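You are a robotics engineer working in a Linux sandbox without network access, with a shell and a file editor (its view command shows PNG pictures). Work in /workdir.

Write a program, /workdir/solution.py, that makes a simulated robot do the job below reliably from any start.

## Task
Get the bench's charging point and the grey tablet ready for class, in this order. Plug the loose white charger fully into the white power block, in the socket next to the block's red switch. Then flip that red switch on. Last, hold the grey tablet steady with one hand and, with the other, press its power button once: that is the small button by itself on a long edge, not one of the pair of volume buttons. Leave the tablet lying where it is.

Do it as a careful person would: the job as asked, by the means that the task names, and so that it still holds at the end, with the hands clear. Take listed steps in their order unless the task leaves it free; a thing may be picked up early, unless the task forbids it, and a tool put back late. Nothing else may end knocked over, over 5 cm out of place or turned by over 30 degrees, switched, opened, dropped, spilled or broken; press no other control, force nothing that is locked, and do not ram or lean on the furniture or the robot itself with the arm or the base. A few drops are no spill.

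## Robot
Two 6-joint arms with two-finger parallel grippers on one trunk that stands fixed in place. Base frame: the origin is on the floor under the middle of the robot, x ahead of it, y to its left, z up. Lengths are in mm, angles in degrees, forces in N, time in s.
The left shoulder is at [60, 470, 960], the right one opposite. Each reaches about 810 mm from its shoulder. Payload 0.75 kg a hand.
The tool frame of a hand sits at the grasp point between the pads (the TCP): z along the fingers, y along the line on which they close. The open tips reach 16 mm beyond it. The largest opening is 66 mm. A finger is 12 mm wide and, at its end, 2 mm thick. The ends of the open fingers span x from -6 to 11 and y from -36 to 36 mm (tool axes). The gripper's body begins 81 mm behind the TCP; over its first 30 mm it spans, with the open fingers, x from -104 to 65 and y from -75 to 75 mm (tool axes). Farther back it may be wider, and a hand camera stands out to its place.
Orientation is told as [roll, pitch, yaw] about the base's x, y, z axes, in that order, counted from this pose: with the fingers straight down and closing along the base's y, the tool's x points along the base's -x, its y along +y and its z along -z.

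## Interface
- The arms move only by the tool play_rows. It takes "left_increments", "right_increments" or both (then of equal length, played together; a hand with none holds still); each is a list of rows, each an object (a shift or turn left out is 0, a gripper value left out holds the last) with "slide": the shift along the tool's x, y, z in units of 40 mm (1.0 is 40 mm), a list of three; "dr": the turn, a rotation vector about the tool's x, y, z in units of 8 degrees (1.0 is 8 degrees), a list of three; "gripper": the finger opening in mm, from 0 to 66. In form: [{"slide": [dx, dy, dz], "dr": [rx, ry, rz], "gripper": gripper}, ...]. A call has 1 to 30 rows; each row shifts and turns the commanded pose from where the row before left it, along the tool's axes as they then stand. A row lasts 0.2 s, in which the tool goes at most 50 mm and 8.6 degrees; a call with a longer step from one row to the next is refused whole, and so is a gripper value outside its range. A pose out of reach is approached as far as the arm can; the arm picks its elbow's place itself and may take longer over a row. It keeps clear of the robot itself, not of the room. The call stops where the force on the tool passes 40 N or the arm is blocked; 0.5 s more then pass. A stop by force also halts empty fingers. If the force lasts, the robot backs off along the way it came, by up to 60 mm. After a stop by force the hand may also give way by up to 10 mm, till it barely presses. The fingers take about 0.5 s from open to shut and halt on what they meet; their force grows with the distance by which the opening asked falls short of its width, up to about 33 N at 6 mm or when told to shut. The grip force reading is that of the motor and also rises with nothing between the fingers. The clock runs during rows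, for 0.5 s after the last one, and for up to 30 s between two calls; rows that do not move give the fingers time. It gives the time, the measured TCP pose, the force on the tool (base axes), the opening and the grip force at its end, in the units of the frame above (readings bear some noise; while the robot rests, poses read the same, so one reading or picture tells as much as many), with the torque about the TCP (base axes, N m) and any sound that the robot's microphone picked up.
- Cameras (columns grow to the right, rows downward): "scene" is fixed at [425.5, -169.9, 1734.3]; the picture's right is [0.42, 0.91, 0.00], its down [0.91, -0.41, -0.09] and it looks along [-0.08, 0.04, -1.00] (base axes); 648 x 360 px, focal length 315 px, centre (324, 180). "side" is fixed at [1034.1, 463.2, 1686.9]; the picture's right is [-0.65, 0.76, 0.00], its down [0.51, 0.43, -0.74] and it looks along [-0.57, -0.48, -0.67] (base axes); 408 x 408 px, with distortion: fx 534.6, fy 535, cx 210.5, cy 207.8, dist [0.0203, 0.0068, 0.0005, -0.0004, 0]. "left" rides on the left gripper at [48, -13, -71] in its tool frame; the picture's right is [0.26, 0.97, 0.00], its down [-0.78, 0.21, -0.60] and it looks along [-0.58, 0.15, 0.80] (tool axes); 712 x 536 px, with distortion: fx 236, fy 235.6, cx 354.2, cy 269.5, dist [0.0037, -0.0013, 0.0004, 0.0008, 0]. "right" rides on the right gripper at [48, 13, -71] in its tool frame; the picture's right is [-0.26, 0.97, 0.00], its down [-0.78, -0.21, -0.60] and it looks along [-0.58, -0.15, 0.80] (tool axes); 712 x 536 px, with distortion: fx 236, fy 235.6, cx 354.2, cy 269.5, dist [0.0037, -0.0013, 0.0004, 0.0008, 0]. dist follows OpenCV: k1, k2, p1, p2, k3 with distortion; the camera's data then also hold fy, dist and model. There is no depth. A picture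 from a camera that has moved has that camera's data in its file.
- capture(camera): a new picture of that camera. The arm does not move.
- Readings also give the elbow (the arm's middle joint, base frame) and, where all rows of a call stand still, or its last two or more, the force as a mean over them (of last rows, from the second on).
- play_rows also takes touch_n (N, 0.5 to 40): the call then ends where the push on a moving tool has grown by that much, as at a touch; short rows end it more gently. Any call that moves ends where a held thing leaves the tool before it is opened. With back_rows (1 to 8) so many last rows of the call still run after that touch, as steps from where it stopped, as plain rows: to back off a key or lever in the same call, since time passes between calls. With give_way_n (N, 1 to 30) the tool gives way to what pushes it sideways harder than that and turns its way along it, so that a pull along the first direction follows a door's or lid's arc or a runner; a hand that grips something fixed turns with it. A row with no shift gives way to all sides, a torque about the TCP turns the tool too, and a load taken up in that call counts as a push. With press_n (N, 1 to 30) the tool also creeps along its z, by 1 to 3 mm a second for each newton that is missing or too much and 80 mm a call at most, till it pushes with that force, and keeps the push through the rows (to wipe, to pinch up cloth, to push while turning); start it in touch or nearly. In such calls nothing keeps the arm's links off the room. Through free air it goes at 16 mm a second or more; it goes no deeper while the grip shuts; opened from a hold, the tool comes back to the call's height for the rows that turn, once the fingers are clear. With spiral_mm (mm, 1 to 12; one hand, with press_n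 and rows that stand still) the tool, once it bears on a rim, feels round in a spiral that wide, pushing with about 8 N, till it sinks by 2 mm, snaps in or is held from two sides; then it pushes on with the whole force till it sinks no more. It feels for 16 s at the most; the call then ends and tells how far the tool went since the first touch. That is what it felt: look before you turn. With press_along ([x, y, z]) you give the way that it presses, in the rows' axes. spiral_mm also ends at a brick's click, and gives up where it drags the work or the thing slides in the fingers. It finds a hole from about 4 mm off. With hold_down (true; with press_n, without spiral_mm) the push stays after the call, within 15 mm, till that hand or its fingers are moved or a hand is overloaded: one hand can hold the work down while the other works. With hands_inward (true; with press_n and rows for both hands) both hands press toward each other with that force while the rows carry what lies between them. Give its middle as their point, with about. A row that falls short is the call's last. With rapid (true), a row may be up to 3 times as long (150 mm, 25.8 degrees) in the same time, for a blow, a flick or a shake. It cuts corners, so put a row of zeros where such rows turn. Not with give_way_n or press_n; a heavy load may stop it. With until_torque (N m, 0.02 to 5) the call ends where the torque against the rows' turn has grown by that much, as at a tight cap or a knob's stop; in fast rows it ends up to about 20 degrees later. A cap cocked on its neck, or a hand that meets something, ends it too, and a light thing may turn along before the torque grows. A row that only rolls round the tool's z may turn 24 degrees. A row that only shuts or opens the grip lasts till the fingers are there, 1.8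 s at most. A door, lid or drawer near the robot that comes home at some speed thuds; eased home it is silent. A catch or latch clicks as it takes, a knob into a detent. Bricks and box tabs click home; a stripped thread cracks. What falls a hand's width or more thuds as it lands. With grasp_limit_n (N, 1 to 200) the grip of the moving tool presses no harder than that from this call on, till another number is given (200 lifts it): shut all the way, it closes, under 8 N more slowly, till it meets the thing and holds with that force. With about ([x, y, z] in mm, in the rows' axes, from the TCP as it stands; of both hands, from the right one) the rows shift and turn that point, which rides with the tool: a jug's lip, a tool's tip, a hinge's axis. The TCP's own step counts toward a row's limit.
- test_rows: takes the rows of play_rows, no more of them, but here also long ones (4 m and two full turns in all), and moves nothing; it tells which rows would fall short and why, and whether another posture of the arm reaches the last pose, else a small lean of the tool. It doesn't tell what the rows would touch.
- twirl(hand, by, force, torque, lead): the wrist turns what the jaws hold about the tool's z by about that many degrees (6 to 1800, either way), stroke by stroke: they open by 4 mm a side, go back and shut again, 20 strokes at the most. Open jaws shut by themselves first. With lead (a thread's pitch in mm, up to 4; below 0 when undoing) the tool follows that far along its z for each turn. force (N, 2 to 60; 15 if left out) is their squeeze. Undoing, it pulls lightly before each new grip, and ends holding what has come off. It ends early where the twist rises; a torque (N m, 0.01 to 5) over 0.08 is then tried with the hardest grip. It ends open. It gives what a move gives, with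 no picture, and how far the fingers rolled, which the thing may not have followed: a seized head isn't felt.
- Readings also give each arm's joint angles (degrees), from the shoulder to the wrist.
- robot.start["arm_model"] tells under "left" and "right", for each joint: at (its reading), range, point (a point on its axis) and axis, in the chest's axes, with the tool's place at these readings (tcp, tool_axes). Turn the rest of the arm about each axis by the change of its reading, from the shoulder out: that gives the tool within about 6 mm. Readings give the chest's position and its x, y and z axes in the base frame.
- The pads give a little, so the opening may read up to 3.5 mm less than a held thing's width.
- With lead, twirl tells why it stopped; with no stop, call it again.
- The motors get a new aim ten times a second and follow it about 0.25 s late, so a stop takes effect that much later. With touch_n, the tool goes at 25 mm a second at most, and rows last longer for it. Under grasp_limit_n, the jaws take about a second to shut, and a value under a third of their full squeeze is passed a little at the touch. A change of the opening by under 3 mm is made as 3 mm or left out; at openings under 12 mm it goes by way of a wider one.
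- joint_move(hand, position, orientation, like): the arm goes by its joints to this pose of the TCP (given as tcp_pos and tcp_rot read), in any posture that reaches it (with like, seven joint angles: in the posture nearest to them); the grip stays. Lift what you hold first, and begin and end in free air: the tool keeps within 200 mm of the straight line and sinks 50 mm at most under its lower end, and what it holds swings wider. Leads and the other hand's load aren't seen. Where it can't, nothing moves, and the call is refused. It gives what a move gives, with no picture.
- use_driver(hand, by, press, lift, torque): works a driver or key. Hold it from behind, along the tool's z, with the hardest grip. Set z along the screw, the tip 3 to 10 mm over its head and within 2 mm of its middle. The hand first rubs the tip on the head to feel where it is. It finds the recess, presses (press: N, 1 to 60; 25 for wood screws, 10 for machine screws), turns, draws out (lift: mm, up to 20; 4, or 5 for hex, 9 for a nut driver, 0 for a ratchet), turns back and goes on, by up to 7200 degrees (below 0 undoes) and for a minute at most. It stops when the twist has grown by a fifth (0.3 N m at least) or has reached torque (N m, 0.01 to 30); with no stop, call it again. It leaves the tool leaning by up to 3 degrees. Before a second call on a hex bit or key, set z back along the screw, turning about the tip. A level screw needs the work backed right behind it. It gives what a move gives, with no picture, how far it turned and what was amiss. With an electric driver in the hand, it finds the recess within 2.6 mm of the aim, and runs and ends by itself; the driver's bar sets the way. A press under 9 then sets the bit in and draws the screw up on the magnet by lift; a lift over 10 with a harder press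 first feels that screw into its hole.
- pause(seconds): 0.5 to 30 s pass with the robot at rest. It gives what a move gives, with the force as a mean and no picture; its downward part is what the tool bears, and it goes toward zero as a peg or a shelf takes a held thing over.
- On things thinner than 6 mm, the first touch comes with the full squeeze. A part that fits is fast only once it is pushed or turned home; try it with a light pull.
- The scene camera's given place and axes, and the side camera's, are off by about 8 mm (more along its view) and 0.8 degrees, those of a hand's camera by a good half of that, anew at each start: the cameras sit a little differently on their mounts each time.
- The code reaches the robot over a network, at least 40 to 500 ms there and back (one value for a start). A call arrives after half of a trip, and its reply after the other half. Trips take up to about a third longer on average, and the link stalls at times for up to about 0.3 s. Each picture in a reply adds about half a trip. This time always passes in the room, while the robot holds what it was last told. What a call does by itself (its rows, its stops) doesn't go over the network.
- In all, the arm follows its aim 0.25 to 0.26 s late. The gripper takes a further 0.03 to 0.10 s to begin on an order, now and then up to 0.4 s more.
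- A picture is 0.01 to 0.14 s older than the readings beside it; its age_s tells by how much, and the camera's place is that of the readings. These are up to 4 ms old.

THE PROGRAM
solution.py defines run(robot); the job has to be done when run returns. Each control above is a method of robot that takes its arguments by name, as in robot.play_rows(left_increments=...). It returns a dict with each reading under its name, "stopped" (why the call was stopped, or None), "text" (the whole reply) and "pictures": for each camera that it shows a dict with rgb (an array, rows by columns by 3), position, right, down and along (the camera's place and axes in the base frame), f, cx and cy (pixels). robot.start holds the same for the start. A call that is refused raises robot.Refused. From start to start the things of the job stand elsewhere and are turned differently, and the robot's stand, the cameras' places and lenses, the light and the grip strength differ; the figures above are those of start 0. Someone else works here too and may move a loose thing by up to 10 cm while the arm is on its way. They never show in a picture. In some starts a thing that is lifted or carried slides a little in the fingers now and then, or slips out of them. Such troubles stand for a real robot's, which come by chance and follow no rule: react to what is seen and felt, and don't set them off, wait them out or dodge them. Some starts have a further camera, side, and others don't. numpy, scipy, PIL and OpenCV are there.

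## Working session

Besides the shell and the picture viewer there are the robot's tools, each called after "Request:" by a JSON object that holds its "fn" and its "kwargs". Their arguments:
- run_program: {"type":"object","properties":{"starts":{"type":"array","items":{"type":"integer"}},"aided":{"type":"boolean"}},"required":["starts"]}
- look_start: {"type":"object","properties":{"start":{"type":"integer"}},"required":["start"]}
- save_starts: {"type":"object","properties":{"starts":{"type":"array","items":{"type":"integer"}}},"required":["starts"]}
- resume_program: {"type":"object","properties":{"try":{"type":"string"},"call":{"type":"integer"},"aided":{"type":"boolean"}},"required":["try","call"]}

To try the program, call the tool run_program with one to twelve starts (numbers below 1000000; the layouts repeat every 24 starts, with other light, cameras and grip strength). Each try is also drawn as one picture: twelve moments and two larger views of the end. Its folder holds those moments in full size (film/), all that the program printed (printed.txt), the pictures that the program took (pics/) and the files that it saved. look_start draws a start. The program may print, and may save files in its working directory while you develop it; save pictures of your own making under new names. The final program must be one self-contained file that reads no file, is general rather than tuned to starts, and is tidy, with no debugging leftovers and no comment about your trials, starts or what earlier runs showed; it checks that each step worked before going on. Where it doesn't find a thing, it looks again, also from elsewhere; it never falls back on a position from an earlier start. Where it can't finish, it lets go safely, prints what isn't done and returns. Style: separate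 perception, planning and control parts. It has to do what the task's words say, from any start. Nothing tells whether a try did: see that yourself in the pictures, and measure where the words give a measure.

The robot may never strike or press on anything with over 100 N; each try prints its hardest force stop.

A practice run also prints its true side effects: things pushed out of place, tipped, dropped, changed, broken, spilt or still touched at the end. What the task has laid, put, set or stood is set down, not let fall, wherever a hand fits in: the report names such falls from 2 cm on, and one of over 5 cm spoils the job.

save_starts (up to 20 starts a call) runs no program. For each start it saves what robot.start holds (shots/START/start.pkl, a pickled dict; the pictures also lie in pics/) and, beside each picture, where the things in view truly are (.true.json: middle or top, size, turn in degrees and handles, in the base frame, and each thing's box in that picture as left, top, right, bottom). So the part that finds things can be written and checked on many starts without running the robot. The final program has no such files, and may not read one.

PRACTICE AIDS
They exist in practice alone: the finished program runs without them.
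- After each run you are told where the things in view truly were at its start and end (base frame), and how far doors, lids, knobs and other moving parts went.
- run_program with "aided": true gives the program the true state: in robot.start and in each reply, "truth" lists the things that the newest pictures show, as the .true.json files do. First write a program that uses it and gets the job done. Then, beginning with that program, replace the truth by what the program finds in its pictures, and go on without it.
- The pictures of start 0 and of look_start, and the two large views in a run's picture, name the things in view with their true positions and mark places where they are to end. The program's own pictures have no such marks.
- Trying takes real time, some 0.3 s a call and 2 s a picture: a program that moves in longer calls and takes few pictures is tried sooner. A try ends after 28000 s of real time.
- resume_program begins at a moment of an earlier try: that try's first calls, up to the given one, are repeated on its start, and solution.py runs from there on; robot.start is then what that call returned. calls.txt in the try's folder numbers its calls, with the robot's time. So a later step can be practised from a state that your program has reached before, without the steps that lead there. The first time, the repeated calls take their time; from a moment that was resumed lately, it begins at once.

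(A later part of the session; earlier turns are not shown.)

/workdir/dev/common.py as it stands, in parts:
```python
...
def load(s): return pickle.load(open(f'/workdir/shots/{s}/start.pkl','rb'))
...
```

```bash
cd /workdir; python3 - <<'E'
import re
L=open('runs/005_start0/printed.txt').read().split('\n')
for j in range(6):
    print('joint',j)
    for l in L:
        if l.startswith(f'j{j} '):
            q=[float(x) for x in re.search(r' q \[(.*?)\]',l)[1].split()];dq=re.search(r'dq \[(.*?)\]',l)[1]
            print('  ',l.split()[1].rjust(5),q[j],'|',dq,re.search(r'F \[.*?\]',l)[0])
for l in L:
    if l.startswith('pause'): print(l)
E
cd runs/005_start0/pics; ls *.png
```

```text
joint 0
     0.5 11.39 |  0.18  0.28 -0.32  0.09  0.11 -0.11 F [-24.3, -5.3, 1.9]
       1 11.95 |  0.12  0.25 -0.17  0.12  0.04 -0.24 F [-21.2, -4.7, 1.2]
     1.5 12.36 |  0.21  0.14  0.11  0.06 -0.25 -0.24 F [-12.5, -2.0, 1.6]
       2 12.95 |  0.12  0.13 -0.01  0.02  0.15 -0.14 F [10.6, 1.5, 3.7]
       3 13.86 |  0.21  0.05  0.14  0.04 -0.1  -0.2  F [-3.0, -0.3, 1.4]
     2.5 13.67 | -0.1   0.13  0.2  -0.02 -0.42 -0.09 F [-22.6, -5.1, 1.2]
       2 13.29 | -0.22  0.06  0.38 -0.   -0.41 -0.02 F [-1.8, -0.6, 1.7]
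     1.5 12.83 | -0.27  0.01  0.44  0.11 -0.61 -0.52 F [-7.6, -0.9, 2.1]
       1 12.25 | -0.18  0.04  0.38  0.1  -0.41 -0.18 F [-6.5, -1.2, 2.9]
     0.5 11.68 | -0.11 -0.08  0.67  0.04 -0.64 -0.12 F [-24.7, -4.7, 1.1]
       0 11.24 | -0.18 -0.09  0.31  0.05 -0.    0.04 F [11.6, 2.6, 2.3]
    -0.5 10.67 | -0.1  -0.15  0.42 -0.05 -0.1   0.1  F [-7.1, -0.9, 1.1]
      -1 10.29 | -0.22 -0.09  0.45  0.09 -0.33 -0.17 F [-5.9, -0.6, 2.7]
      -2 9.24 | -0.17 -0.11  0.49 -0.01 -0.38 -0.1  F [-19.0, -2.3, 1.0]
      -1 9.94 |  0.13 -0.15  0.42  0.07 -0.24 -0.16 F [8.7, -0.5, 2.9]
       0 10.79 |  0.27 -0.15 -0.14 -0.07  0.19  0.25 F [12.0, 0.8, 1.3]
joint 1
     0.5 49.49 |  0.11  0.3  -0.08  0.05  0.09 -0.1  F [-10.6, -2.4, 1.3]
       1 49.77 |  0.13  0.51 -0.19 -0.04  0.11  0.01 F [-14.0, -3.2, 2.0]
     1.5 50.41 |  0.1   0.37 -0.15  0.05  0.04 -0.05 F [-24.5, -4.1, 2.5]
       2 50.71 |  0.13  0.58 -0.07 -0.    0.11 -0.05 F [-5.0, -2.6, 3.8]
       3 51.8 |  0.11  0.49 -0.1  -0.06  0.17 -0.08 F [-18.2, -4.6, 3.4]
     2.5 51.98 |  0.11 -0.19  0.07 -0.06  0.04 -0.15 F [5.2, 0.1, 2.2]
       2 51.93 |  0.02 -0.64  0.03 -0.06 -0.02 -0.23 F [-4.9, -1.7, -0.9]
     1.5 51.97 |  0.01 -1.19  0.13 -0.02 -0.23 -0.04 F [-2.1, -0.1, -3.7]
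       1 51.99 |  0.   -1.7   0.21 -0.11 -0.24  0.04 F [16.6, 3.4, -4.7]
     0.5 51.74 | -0.01 -1.95  0.13 -0.07 -0.22  0.01 F [18.7, 3.8, -6.6]
       0 51.52 | -0.   -2.23  0.36  0.04 -0.49 -0.12 F [13.1, 2.5, -5.8]
    -0.5 51.13 | -0.01 -2.35  0.41  0.04 -0.57 -0.04 F [5.0, 1.9, -8.4]
      -1 50.52 | -0.01 -2.23  0.49  0.07 -0.43 -0.27 F [8.1, 1.5, -6.8]
      -2 49.54 | -0.02 -2.25  0.61  0.09 -0.56 -0.41 F [7.5, 2.7, -6.4]
      -1 49.59 |  0.01 -1.3   0.77  0.01 -0.51  0.07 F [17.9, 3.4, -2.1]
       0 49.49 |  0.01 -0.21  0.48  0.06 -0.14 -0.01 F [-0.9, 0.3, 1.3]
joint 2
     0.5 58.94 |  0.03 -0.28  1.09 -0.02 -0.62 -0.23 F [8.1, 0.8, 2.5]
       1 59.79 |  0.02 -0.27  0.74  0.01 -0.4  -0.1  F [10.6, 1.5, 2.1]
     1.5 59.93 |  0.03 -0.29  1.1  -0.02 -0.42 -0.08 F [6.0, 1.6, 3.1]
       2 60.43 |  0.03 -0.31  1.1  -0.03 -0.34 -0.02 F [4.0, 2.0, 2.0]
       3 61.81 |  0.03 -0.23  0.73 -0.   -0.34  0.03 F [8.9, 2.5, 2.3]
     2.5 61.79 |  0.02 -0.21  0.25  0.01 -0.37 -0.01 F [-20.0, -3.8, 0.6]
       2 61.31 |  0.03 -0.29  0.22  0.08 -0.33 -0.33 F [-3.9, -2.8, 0.3]
     1.5 61.23 | -0.01 -0.27 -0.2   0.11 -0.2  -0.27 F [-11.5, -2.7, 1.0]
       1 60.43 |  0.03 -0.24  0.1   0.08 -0.17 -0.27 F [-14.8, -2.6, 0.8]
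     0.5 60.16 | -0.   -0.24 -0.13  0.03 -0.08 -0.26 F [-17.8, -3.7, 1.6]
       0 59.31 | -0.02 -0.33  0.23  0.09 -0.18 -0.32 F [-20.2, -4.9, 0.3]
    -0.5 59.03 | -0.02 -0.33  0.    0.04 -0.07 -0.21 F [-9.4, -2.3, 0.3]
      -1 58.48 | -0.03 -0.32  0.06  0.05 -0.05 -0.22 F [-21.6, -3.7, 0.1]
      -2 57.25 | -0.03 -0.39  0.28  0.07 -0.42 -0.38 F [-13.0, -3.4, 0.5]
      -1 57.5 | -0.01 -0.34  1.03  0.03 -0.41 -0.33 F [8.8, 2.1, 3.6]
       0 58.68 | -0.05 -0.32  0.86  0.01 -0.06 -0.27 F [9.0, 1.7, 2.9]
joint 3
     0.5 37.23 | -0.03 -0.35  0.79  0.49 -0.1  -0.19 F [11.2, 0.4, 2.5]
       1 38.12 | -0.05 -0.32  0.63  0.1  -0.18 -0.14 F [-5.2, -0.2, 0.7]
     1.5 38.24 | -0.04 -0.35  0.63  0.49 -0.08 -0.31 F [6.0, 0.4, 2.6]
       2 38.77 | -0.07 -0.36  0.64  0.45 -0.09 -0.14 F [0.3, -0.3, 2.2]
       3 40.29 | -0.04 -0.35  0.15 -0.07  0.08  0.26 F [11.6, 2.5, 1.0]
     2.5 39.85 | -0.06 -0.43  0.27 -0.13 -0.1  -0.09 F [-18.2, -3.5, -0.7]
       2 39.3 | -0.07 -0.41  0.27 -0.08 -0.08 -0.09 F [-7.4, -1.7, 0.9]
     1.5 39.08 | -0.08 -0.42  0.32 -0.36  0.01 -0.21 F [-3.9, -0.6, 0.1]
       1 38.21 | -0.09 -0.43  0.35  0.01 -0.09 -0.39 F [-13.9, -3.7, 0.4]
     0.5 38.21 | -0.08 -0.43  0.35 -0.49 -0.07 -0.14 F [-6.5, -0.1, 0.1]
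       0 37.67 | -0.06 -0.43  0.34 -0.45 -0.03 -0.07 F [11.5, 1.7, 0.0]
    -0.5 37.11 | -0.07 -0.37 -0.09 -0.39  0.23 -0.   F [14.4, 3.2, 0.4]
      -1 36.44 | -0.05 -0.51  0.08 -0.22 -0.11  0.07 F [-10.3, -1.4, -0.6]
      -2 35.59 | -0.05 -0.42 -0.02 -0.36 -0.03  0.01 F [-7.6, -2.1, -0.2]
      -1 36.24 | -0.07 -0.4  -0.06 -0.02  0.03 -0.   F [-11.4, -1.5, 0.2]
       0 37.21 | -0.09 -0.38 -0.07  0.01  0.09 -0.07 F [9.4, 2.4, 1.0]
joint 4
     0.5 68.43 | -0.07 -0.44  0.01 -0.09  0.45 -0.02 F [11.0, 2.7, 0.6]
       1 69.13 | -0.06 -0.49  0.03 -0.06  0.25  0.15 F [0.6, 1.5, 0.1]
     1.5 69.63 | -0.05 -0.39 -0.07 -0.04  0.25  0.15 F [-1.8, 0.2, -0.7]
       2 69.92 | -0.04 -0.38 -0.15 -0.15  0.46  0.16 F [12.7, 3.5, 0.4]
       3 71.15 | -0.04 -0.45 -0.07 -0.11  0.23 -0.1  F [-1.5, 1.0, -0.6]
     2.5 71.14 | -0.03 -0.43 -0.01  0.02 -0.26 -0.02 F [-17.3, -3.8, -1.9]
       2 70.41 | -0.04 -0.4  -0.06 -0.01 -0.03 -0.01 F [11.3, 0.8, -0.3]
     1.5 69.71 | -0.05 -0.35 -0.29 -0.19  0.17  0.06 F [14.0, 2.4, 0.2]
       1 69.35 | -0.05 -0.39 -0.2  -0.19  0.02  0.04 F [7.5, 1.6, 1.9]
     0.5 69.1 | -0.04 -0.42 -0.16 -0.1  -0.23 -0.08 F [-0.3, 0.5, -0.3]
       0 68.32 | -0.06 -0.41 -0.13 -0.01  0.05 -0.15 F [13.1, 2.4, 0.2]
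    -0.5 68.3 | -0.04 -0.43  0.03 -0.09 -0.42 -0.1  F [-19.2, -3.1, -1.3]
      -1 67.87 | -0.03 -0.43  0.11 -0.09 -0.5  -0.14 F [-7.6, -2.2, 0.6]
      -2 66.72 | -0.03 -0.4   0.04 -0.15 -0.34  0.15 F [-0.8, 0.0, 0.7]
      -1 66.79 | -0.03 -0.44  0.04 -0.15  0.59  0.18 F [11.5, 3.2, 0.9]
       0 68.03 | -0.02 -0.49  0.09 -0.1   0.35  0.08 F [7.3, 2.1, -0.8]
joint 5
     0.5 -91.89 | -0.01 -0.43 -0.04 -0.11  0.24  0.14 F [-13.1, -2.3, 0.1]
       1 -91.58 | -0.01 -0.42 -0.06 -0.12  0.18  0.32 F [8.4, 0.6, 0.8]
     1.5 -91.14 |  0.01 -0.33 -0.02 -0.2  -0.16  0.39 F [-19.6, -3.3, -0.9]
       2 -91.03 |  0.02 -0.32 -0.09 -0.22  0.    0.77 F [14.5, 2.1, 1.5]
       3 -89.29 |  0.02 -0.41 -0.07 -0.08  0.06  0.04 F [-1.4, -0.1, -0.9]
     2.5 -90.04 |  0.03 -0.45  0.02 -0.15 -0.1   0.28 F [8.6, 1.7, 1.4]
       2 -90.09 |  0.03 -0.49  0.11 -0.13 -0.19 -0.17 F [-2.6, -0.5, -0.3]
     1.5 -90.48 |  0.01 -0.41 -0.05 -0.03 -0.01 -0.27 F [-6.1, -1.1, -0.2]
       1 -91.35 | -0.01 -0.44  0.06 -0.09 -0.09  0.1  F [0.1, -1.0, 0.8]
     0.5 -91.46 |  0.01 -0.39 -0.08 -0.22  0.07 -0.29 F [-1.8, -0.5, 0.3]
       0 -91.73 | -0.02 -0.4  -0.01  0.01  0.06 -0.53 F [-9.2, -1.5, 0.4]
    -0.5 -92.52 | -0.02 -0.47  0.1   0.03 -0.05 -0.24 F [-6.8, -1.5, -0.5]
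      -1 -93.24 | -0.   -0.45  0.06 -0.08 -0.01 -0.02 F [-1.5, -0.5, 1.0]
      -2 -93.88 | -0.05 -0.48  0.19 -0.06 -0.07 -0.37 F [7.8, 1.3, 1.1]
      -1 -93.48 | -0.05 -0.52  0.22 -0.06  0.02  0.22 F [12.1, 0.9, -0.1]
       0 -92.69 | -0.03 -0.44 -0.08 -0.22  0.17  0.43 F [14.2, 2.1, 0.5]
pause t 116.8 p [ 598.9 -249.5  845.1] err [-1.1  0.5 -4.9] q [ 11.09  49.7   59.76  37.47  68.16 -92.69] dq [-0.02 -0.42 -0.22 -0.25  0.22  0.43] F [11.5, 0.9, 0.7] w 66.0 
pause t 119.6 p [ 598.8 -249.5  845. ] err [-1.2  0.5 -5. ] q [ 11.09  49.72  59.74  37.47  68.2  -92.61] dq [-0.02 -0.44 -0.21 -0.25  0.18  0.35] F [8.9, 1.4, 0.1] w 66.0 
pause t 122.4 p [ 598.6 -249.4  844.9] err [-1.4  0.6 -5.1] q [ 11.1   49.69  59.83  37.48  68.15 -92.63] dq [-0.04 -0.4  -0.29 -0.26  0.23  0.38] F [6.9, 1.2, -0.1] w 66.0 
000_left.png
000_right.png
000_scene.png
000_side.png
005_right.png
012_right.png
023_right.png
033_right.png
045_right.png
054_right.png
066_right.png
075_right.png
087_right.png
096_right.png
108_right.png
118_right.png
129_right.png
138_right.png
140_right.png
143_right.png
146_right.png
148_right.png
151_right.png
156_left.png
157_right.png
159_left.png
161_left.png
162_right.png
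166_left.png
168_left.png
169_right.png
```

```bash
cd /workdir; cat > dev/mont.py <<'E'
import sys,cv2,numpy as np,glob
d=sys.argv[1]; cols=int(sys.argv[2]); k=float(sys.argv[3]); ims=[]
for n in sys.argv[4:]:
    for f in sorted(glob.glob(f'{d}/{n}*.png')+glob.glob(f'{d}/{n}*.jpg')):
        im=cv2.imread(f); c=np.zeros((536,712,3),np.uint8); 
        s=min(536/im.shape[0],712/im.shape[1]); im=cv2.resize(im,None,fx=s,fy=s); c[:im.shape[0],:im.shape[1]]=im[:536,:712]
        c=cv2.resize(c,None,fx=k,fy=k,interpolation=cv2.INTER_AREA); cv2.putText(c,f.split('/')[-1][:-4],(4,16),0,.5,(0,255,0),1); ims.append(c)
while len(ims)%cols: ims.append(ims[0]*0)
cv2.imwrite('/workdir/dev/a.png',np.vstack([np.hstack(ims[i:i+cols]) for i in range(0,len(ims),cols)]))
E
python3 dev/mont.py runs/005_start0/pics 3 0.85 138 140 143 146 148 151 156 159 161 166 168 169
```

```text
(no output)
```

View /workdir/dev/a.png

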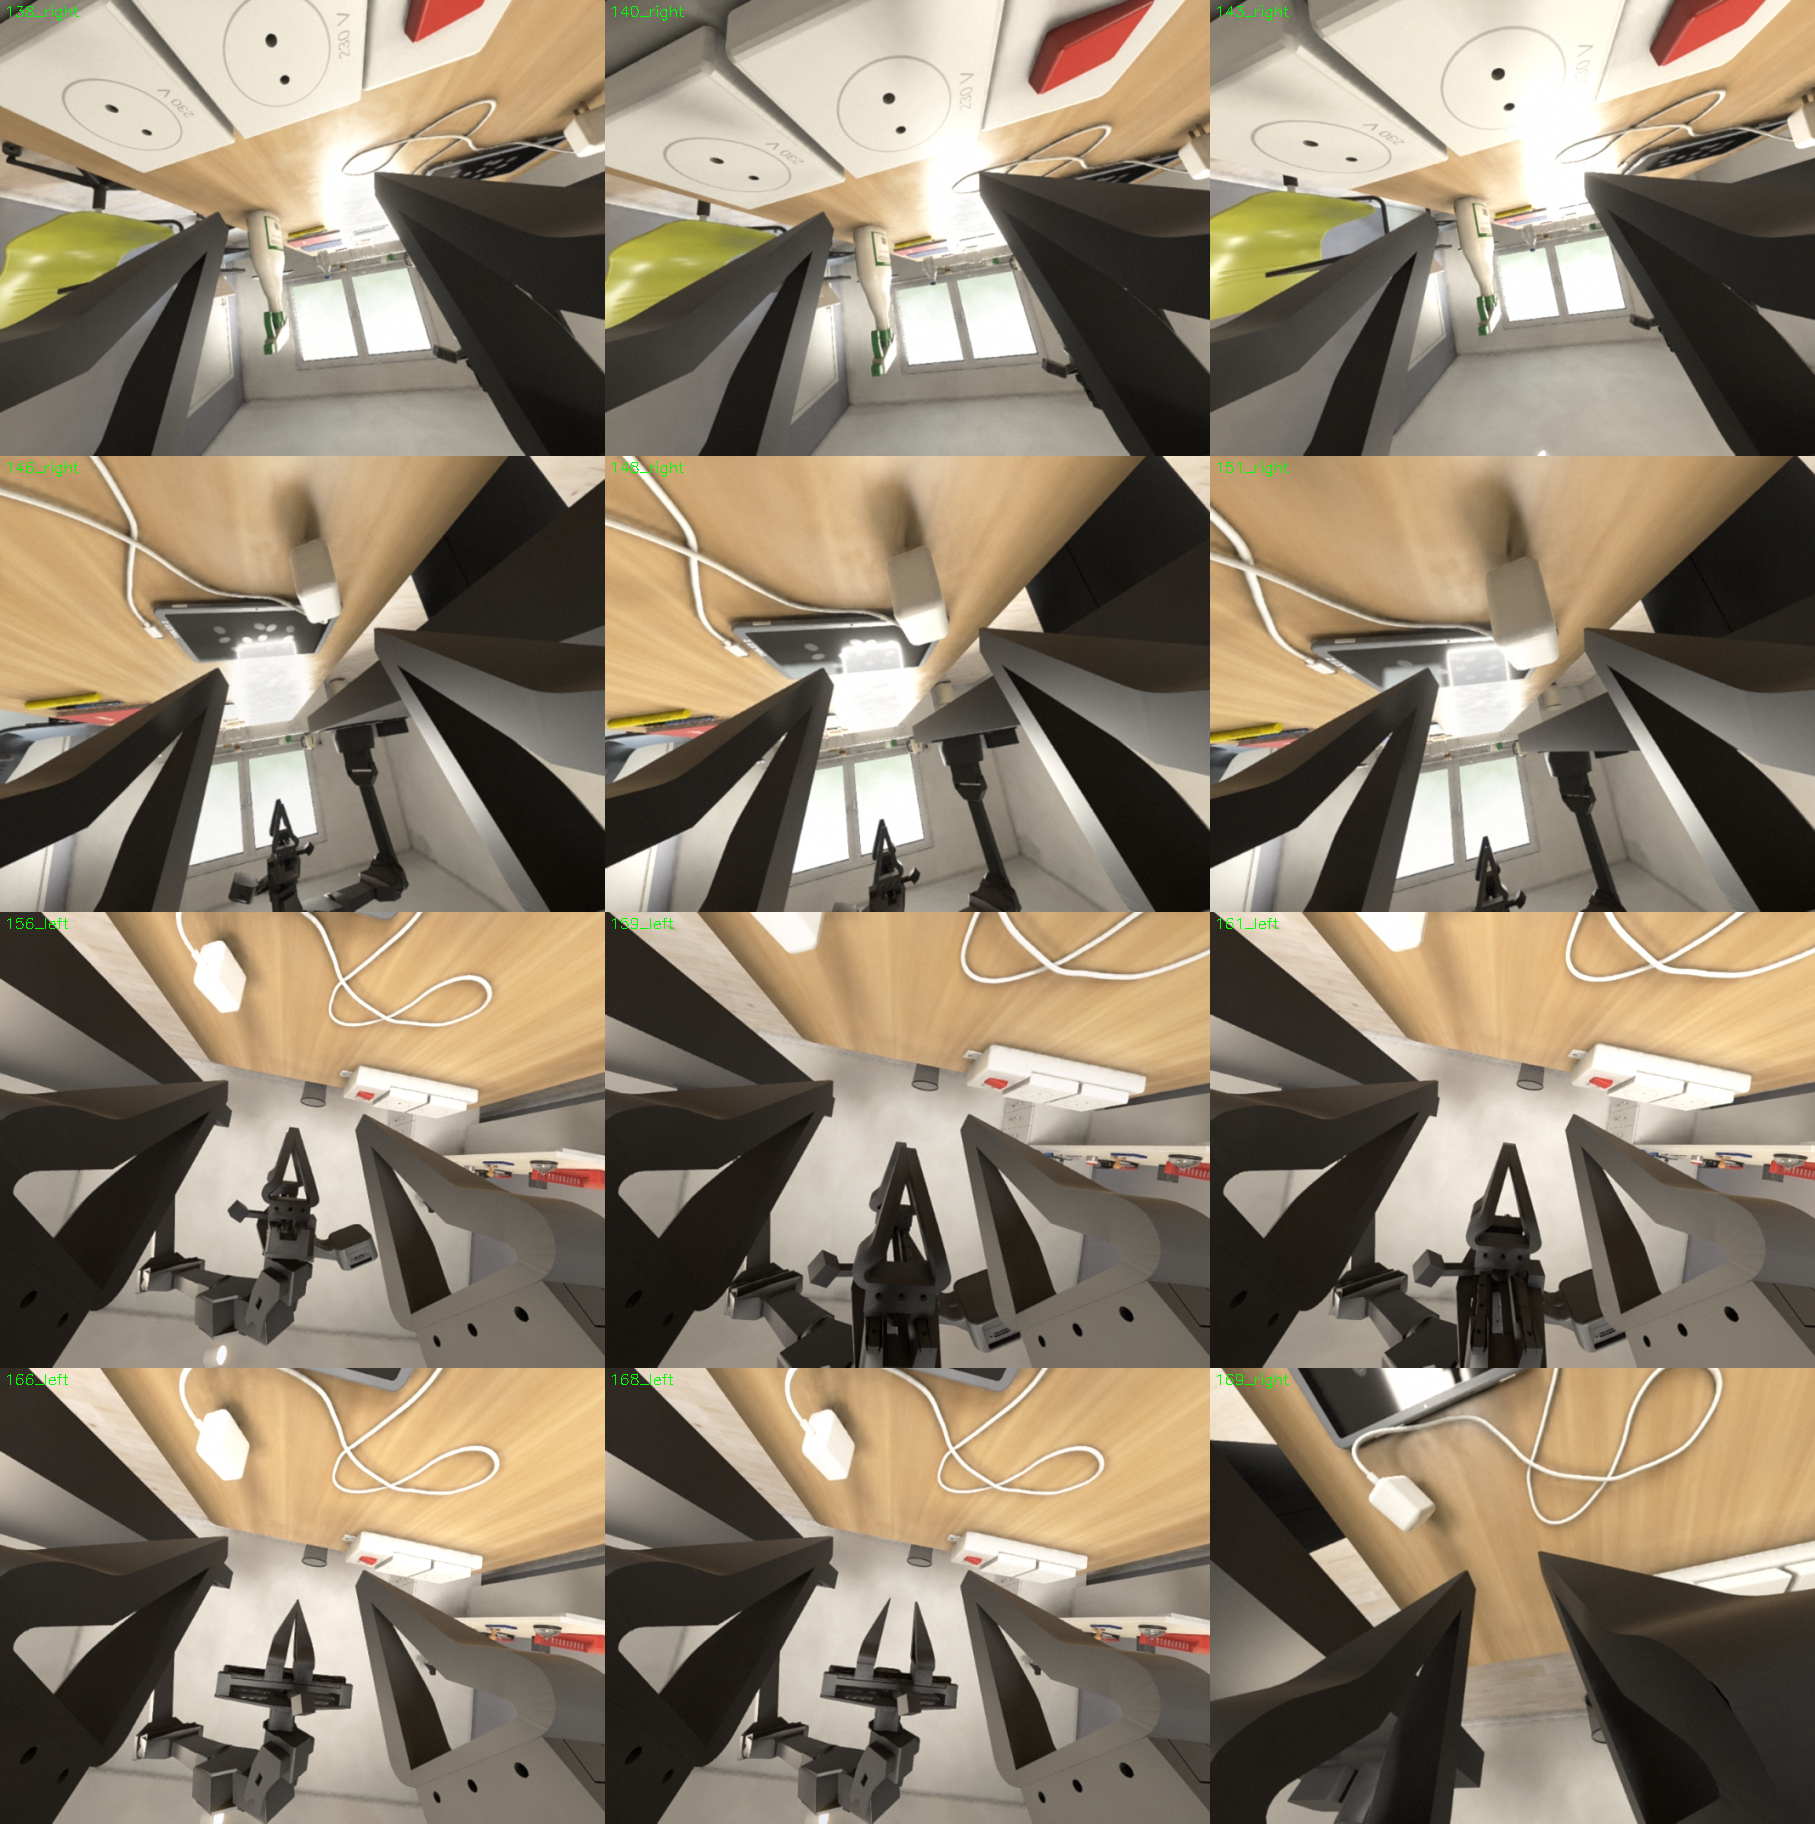

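```bash
cd /workdir/dev; cat > vis0.py <<'E'
import numpy as np, cv2, pickle
from scipy.spatial.transform import Rotation as Rot
from scipy.optimize import least_squares
from scipy.ndimage import map_coordinates
def pics(run):
    L=pickle.load(open(f'/workdir/runs/{run}/log.pkl','rb')); last={}; out=[]
    for n,o in L:
        if 'text' not in o: continue
        last={**last,**{k:v for k,v in o.items() if k!='pictures'}}
        for c,p in o.get('pictures',{}).items(): out.append((c,p,last,n))
    return out
def camT(p):
    T=np.eye(4);T[:3,:3]=Rot.from_matrix(np.array([p['right'],p['down'],p['along']]).T).as_matrix();T[:3,3]=p['position'];return T
def projc(p,X):
    x=X[...,0]/X[...,2];y=X[...,1]/X[...,2];k1,k2,p1,p2,k3=p.get('dist',np.zeros(5));r=np.minimum(x*x+y*y,5);g=1+k1*r+k2*r*r
    return np.stack([p['f']*(x*g+2*p1*x*y+p2*(r+2*x*x))+p['cx'],p.get('fy',p['f'])*(y*g+p1*(r+2*y*y)+2*p2*x*y)+p['cy']],-1)
def ap(T,X): return np.asarray(X,float)@T[:3,:3].T+T[:3,3]
def mk(v):
    T=np.eye(4);T[:3,:3]=Rot.from_rotvec(v[3:6]).as_matrix();T[:3,3]=v[:3];return T
inv=np.linalg.inv
def blob(g,c,r):
    for _ in range(3):
        x0,y0=int(round(c[0])),int(round(c[1]));w=g[max(y0-r,0):y0+r+1,max(x0-r,0):x0+r+1]
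        m=np.clip((np.median(w)*.9-w)/(np.median(w)*.4),0,1);Y,X=np.mgrid[max(y0-r,0):y0+r+1,max(x0-r,0):x0+r+1]
        c=((m*X).sum()/m.sum(),(m*Y).sum()/m.sum())
    return np.array(c)
E
python3 - <<'E'
from vis0 import *
P=[x for x in pics('004_start0') if x[0]=='right']
# hand-picked hole pixels (first socket -y,+y ; second socket -y,+y)
H={1:[(351,248),(369,243),(372,310),(387,306)],2:[(343,247),(373,237),(377,337),(400,331)],3:[(351,164),(361,200),(190,212),(213,240)],5:[(355,216),(345,183),(525,170),(529,128)],6:[(347,231),(335,197),(527,182),(531,138)]}
obs=[]
for i,h in H.items():
    p=P[i][1];g=cv2.cvtColor(p['rgb'],cv2.COLOR_RGB2GRAY).astype(float)
    uv=np.array([blob(g,c,7 if i<2 else 10) for c in h]); obs.append([p,g,uv])
B=mk([627,-285,746,0,0,0])
def holes(a): return np.array([[0,-9.5,0],[0,9.5,0],[a[0],-9.5,0],[a[0],9.5,0]])
a=np.array([90.,25.5]);V=np.zeros((len(obs),6));rings=[None]*len(obs)
th=np.arange(48)*np.pi/24
def ring(a): return np.array([[c+a[1]*np.cos(t),a[1]*np.sin(t),0] for c in(0,a[0]) for t in th])
def T(i,v): return inv(camT(obs[i][0]))@B@mk(v)
for it in range(5):
    def res(x):
        a=x[:2];V=x[2:].reshape(-1,6);r=[]
        for i,(p,g,uv) in enumerate(obs):
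            r+=list(3*(projc(p,ap(T(i,V[i]),holes(a)))-uv).ravel())+list(V[i]/[30,30,30,.1,.1,.1]*.1)
            if rings[i] is not None:
                q,n,w=rings[i]; r+=list(w*((projc(p,ap(T(i,V[i]),ring(a)))-q)*n).sum(1))
        return np.array(r)
    s=least_squares(res,np.r_[a,V.ravel()],loss='cauchy',f_scale=.5);a=s.x[:2];V=s.x[2:].reshape(-1,6);print(a,np.median(np.abs(s.fun)))
    for i,(p,g,uv) in enumerate(obs):
        q=projc(p,ap(T(i,V[i]),ring(a)));t=np.roll(q.reshape(2,-1,2),-1,1)-np.roll(q.reshape(2,-1,2),1,1);t=t.reshape(-1,2);n=t[:,::-1]*[1,-1];n/=np.linalg.norm(n,axis=1)[:,None]
        d=np.arange(-6,6.01,.1);gs=cv2.GaussianBlur(g,(0,0),.7);f=lambda o:map_coordinates(gs,[(q[:,1,None]+n[:,1,None]*(d+o)),(q[:,0,None]+n[:,0,None]*(d+o))],order=3)
        r=np.minimum(f(2),f(-2))-f(0);r2=(f(2)+f(-2))/2-f(0);k=np.where(r>0,r2,0).argmax(1);rings[i]=(q+n*d[k,None],n,(r.max(1)>5)*1.)
np.set_printoptions(precision=2,suppress=True)
for i in range(len(obs)):
    print(V[i,:3],np.degrees(V[i,3:]))
    p=obs[i][0];X,Y=np.meshgrid(np.arange(-150,160,.25),np.arange(-60,60,.25));u=projc(p,ap(T(i,V[i]),np.stack([X,Y,0*X],-1))).astype('f4')
    im=cv2.remap(p['rgb'][...,::-1].copy(),u[...,0],u[...,1],cv2.INTER_CUBIC)
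    for x in range(-150,160,10): cv2.line(im,((x+150)*4,0),((x+150)*4,8+8*(x%50==0)),(255,0,0))
    for y in range(-60,60,10): cv2.line(im,(0,(y+60)*4),(8,(y+60)*4),(255,0,0))
    obs[i].append(im)
cv2.imwrite('a.png',np.vstack([obs[i][-1] for i in(0,2,3)]))
E
```

```text
[90.12221039 35.63283483] 0.028316288420706527
[90.24254786 33.75145533] 0.0
[90.2893544 33.6782134] 0.0
[90.31378974 33.67432499] 0.0
[90.2919775  33.65959497] 0.0
[ -1.34 -13.26  22.28] [-6.22 -0.83  1.32]
[-3.68 -5.59 20.02] [-5.72 -0.85  1.63]
[ 1.56 -9.76 20.06] [-4.87 -1.39  0.46]
[-0.39  0.11 19.37] [-5.14 -0.13  0.84]
[-0.84  1.16 19.75] [-5.11 -0.07  1.07]
```

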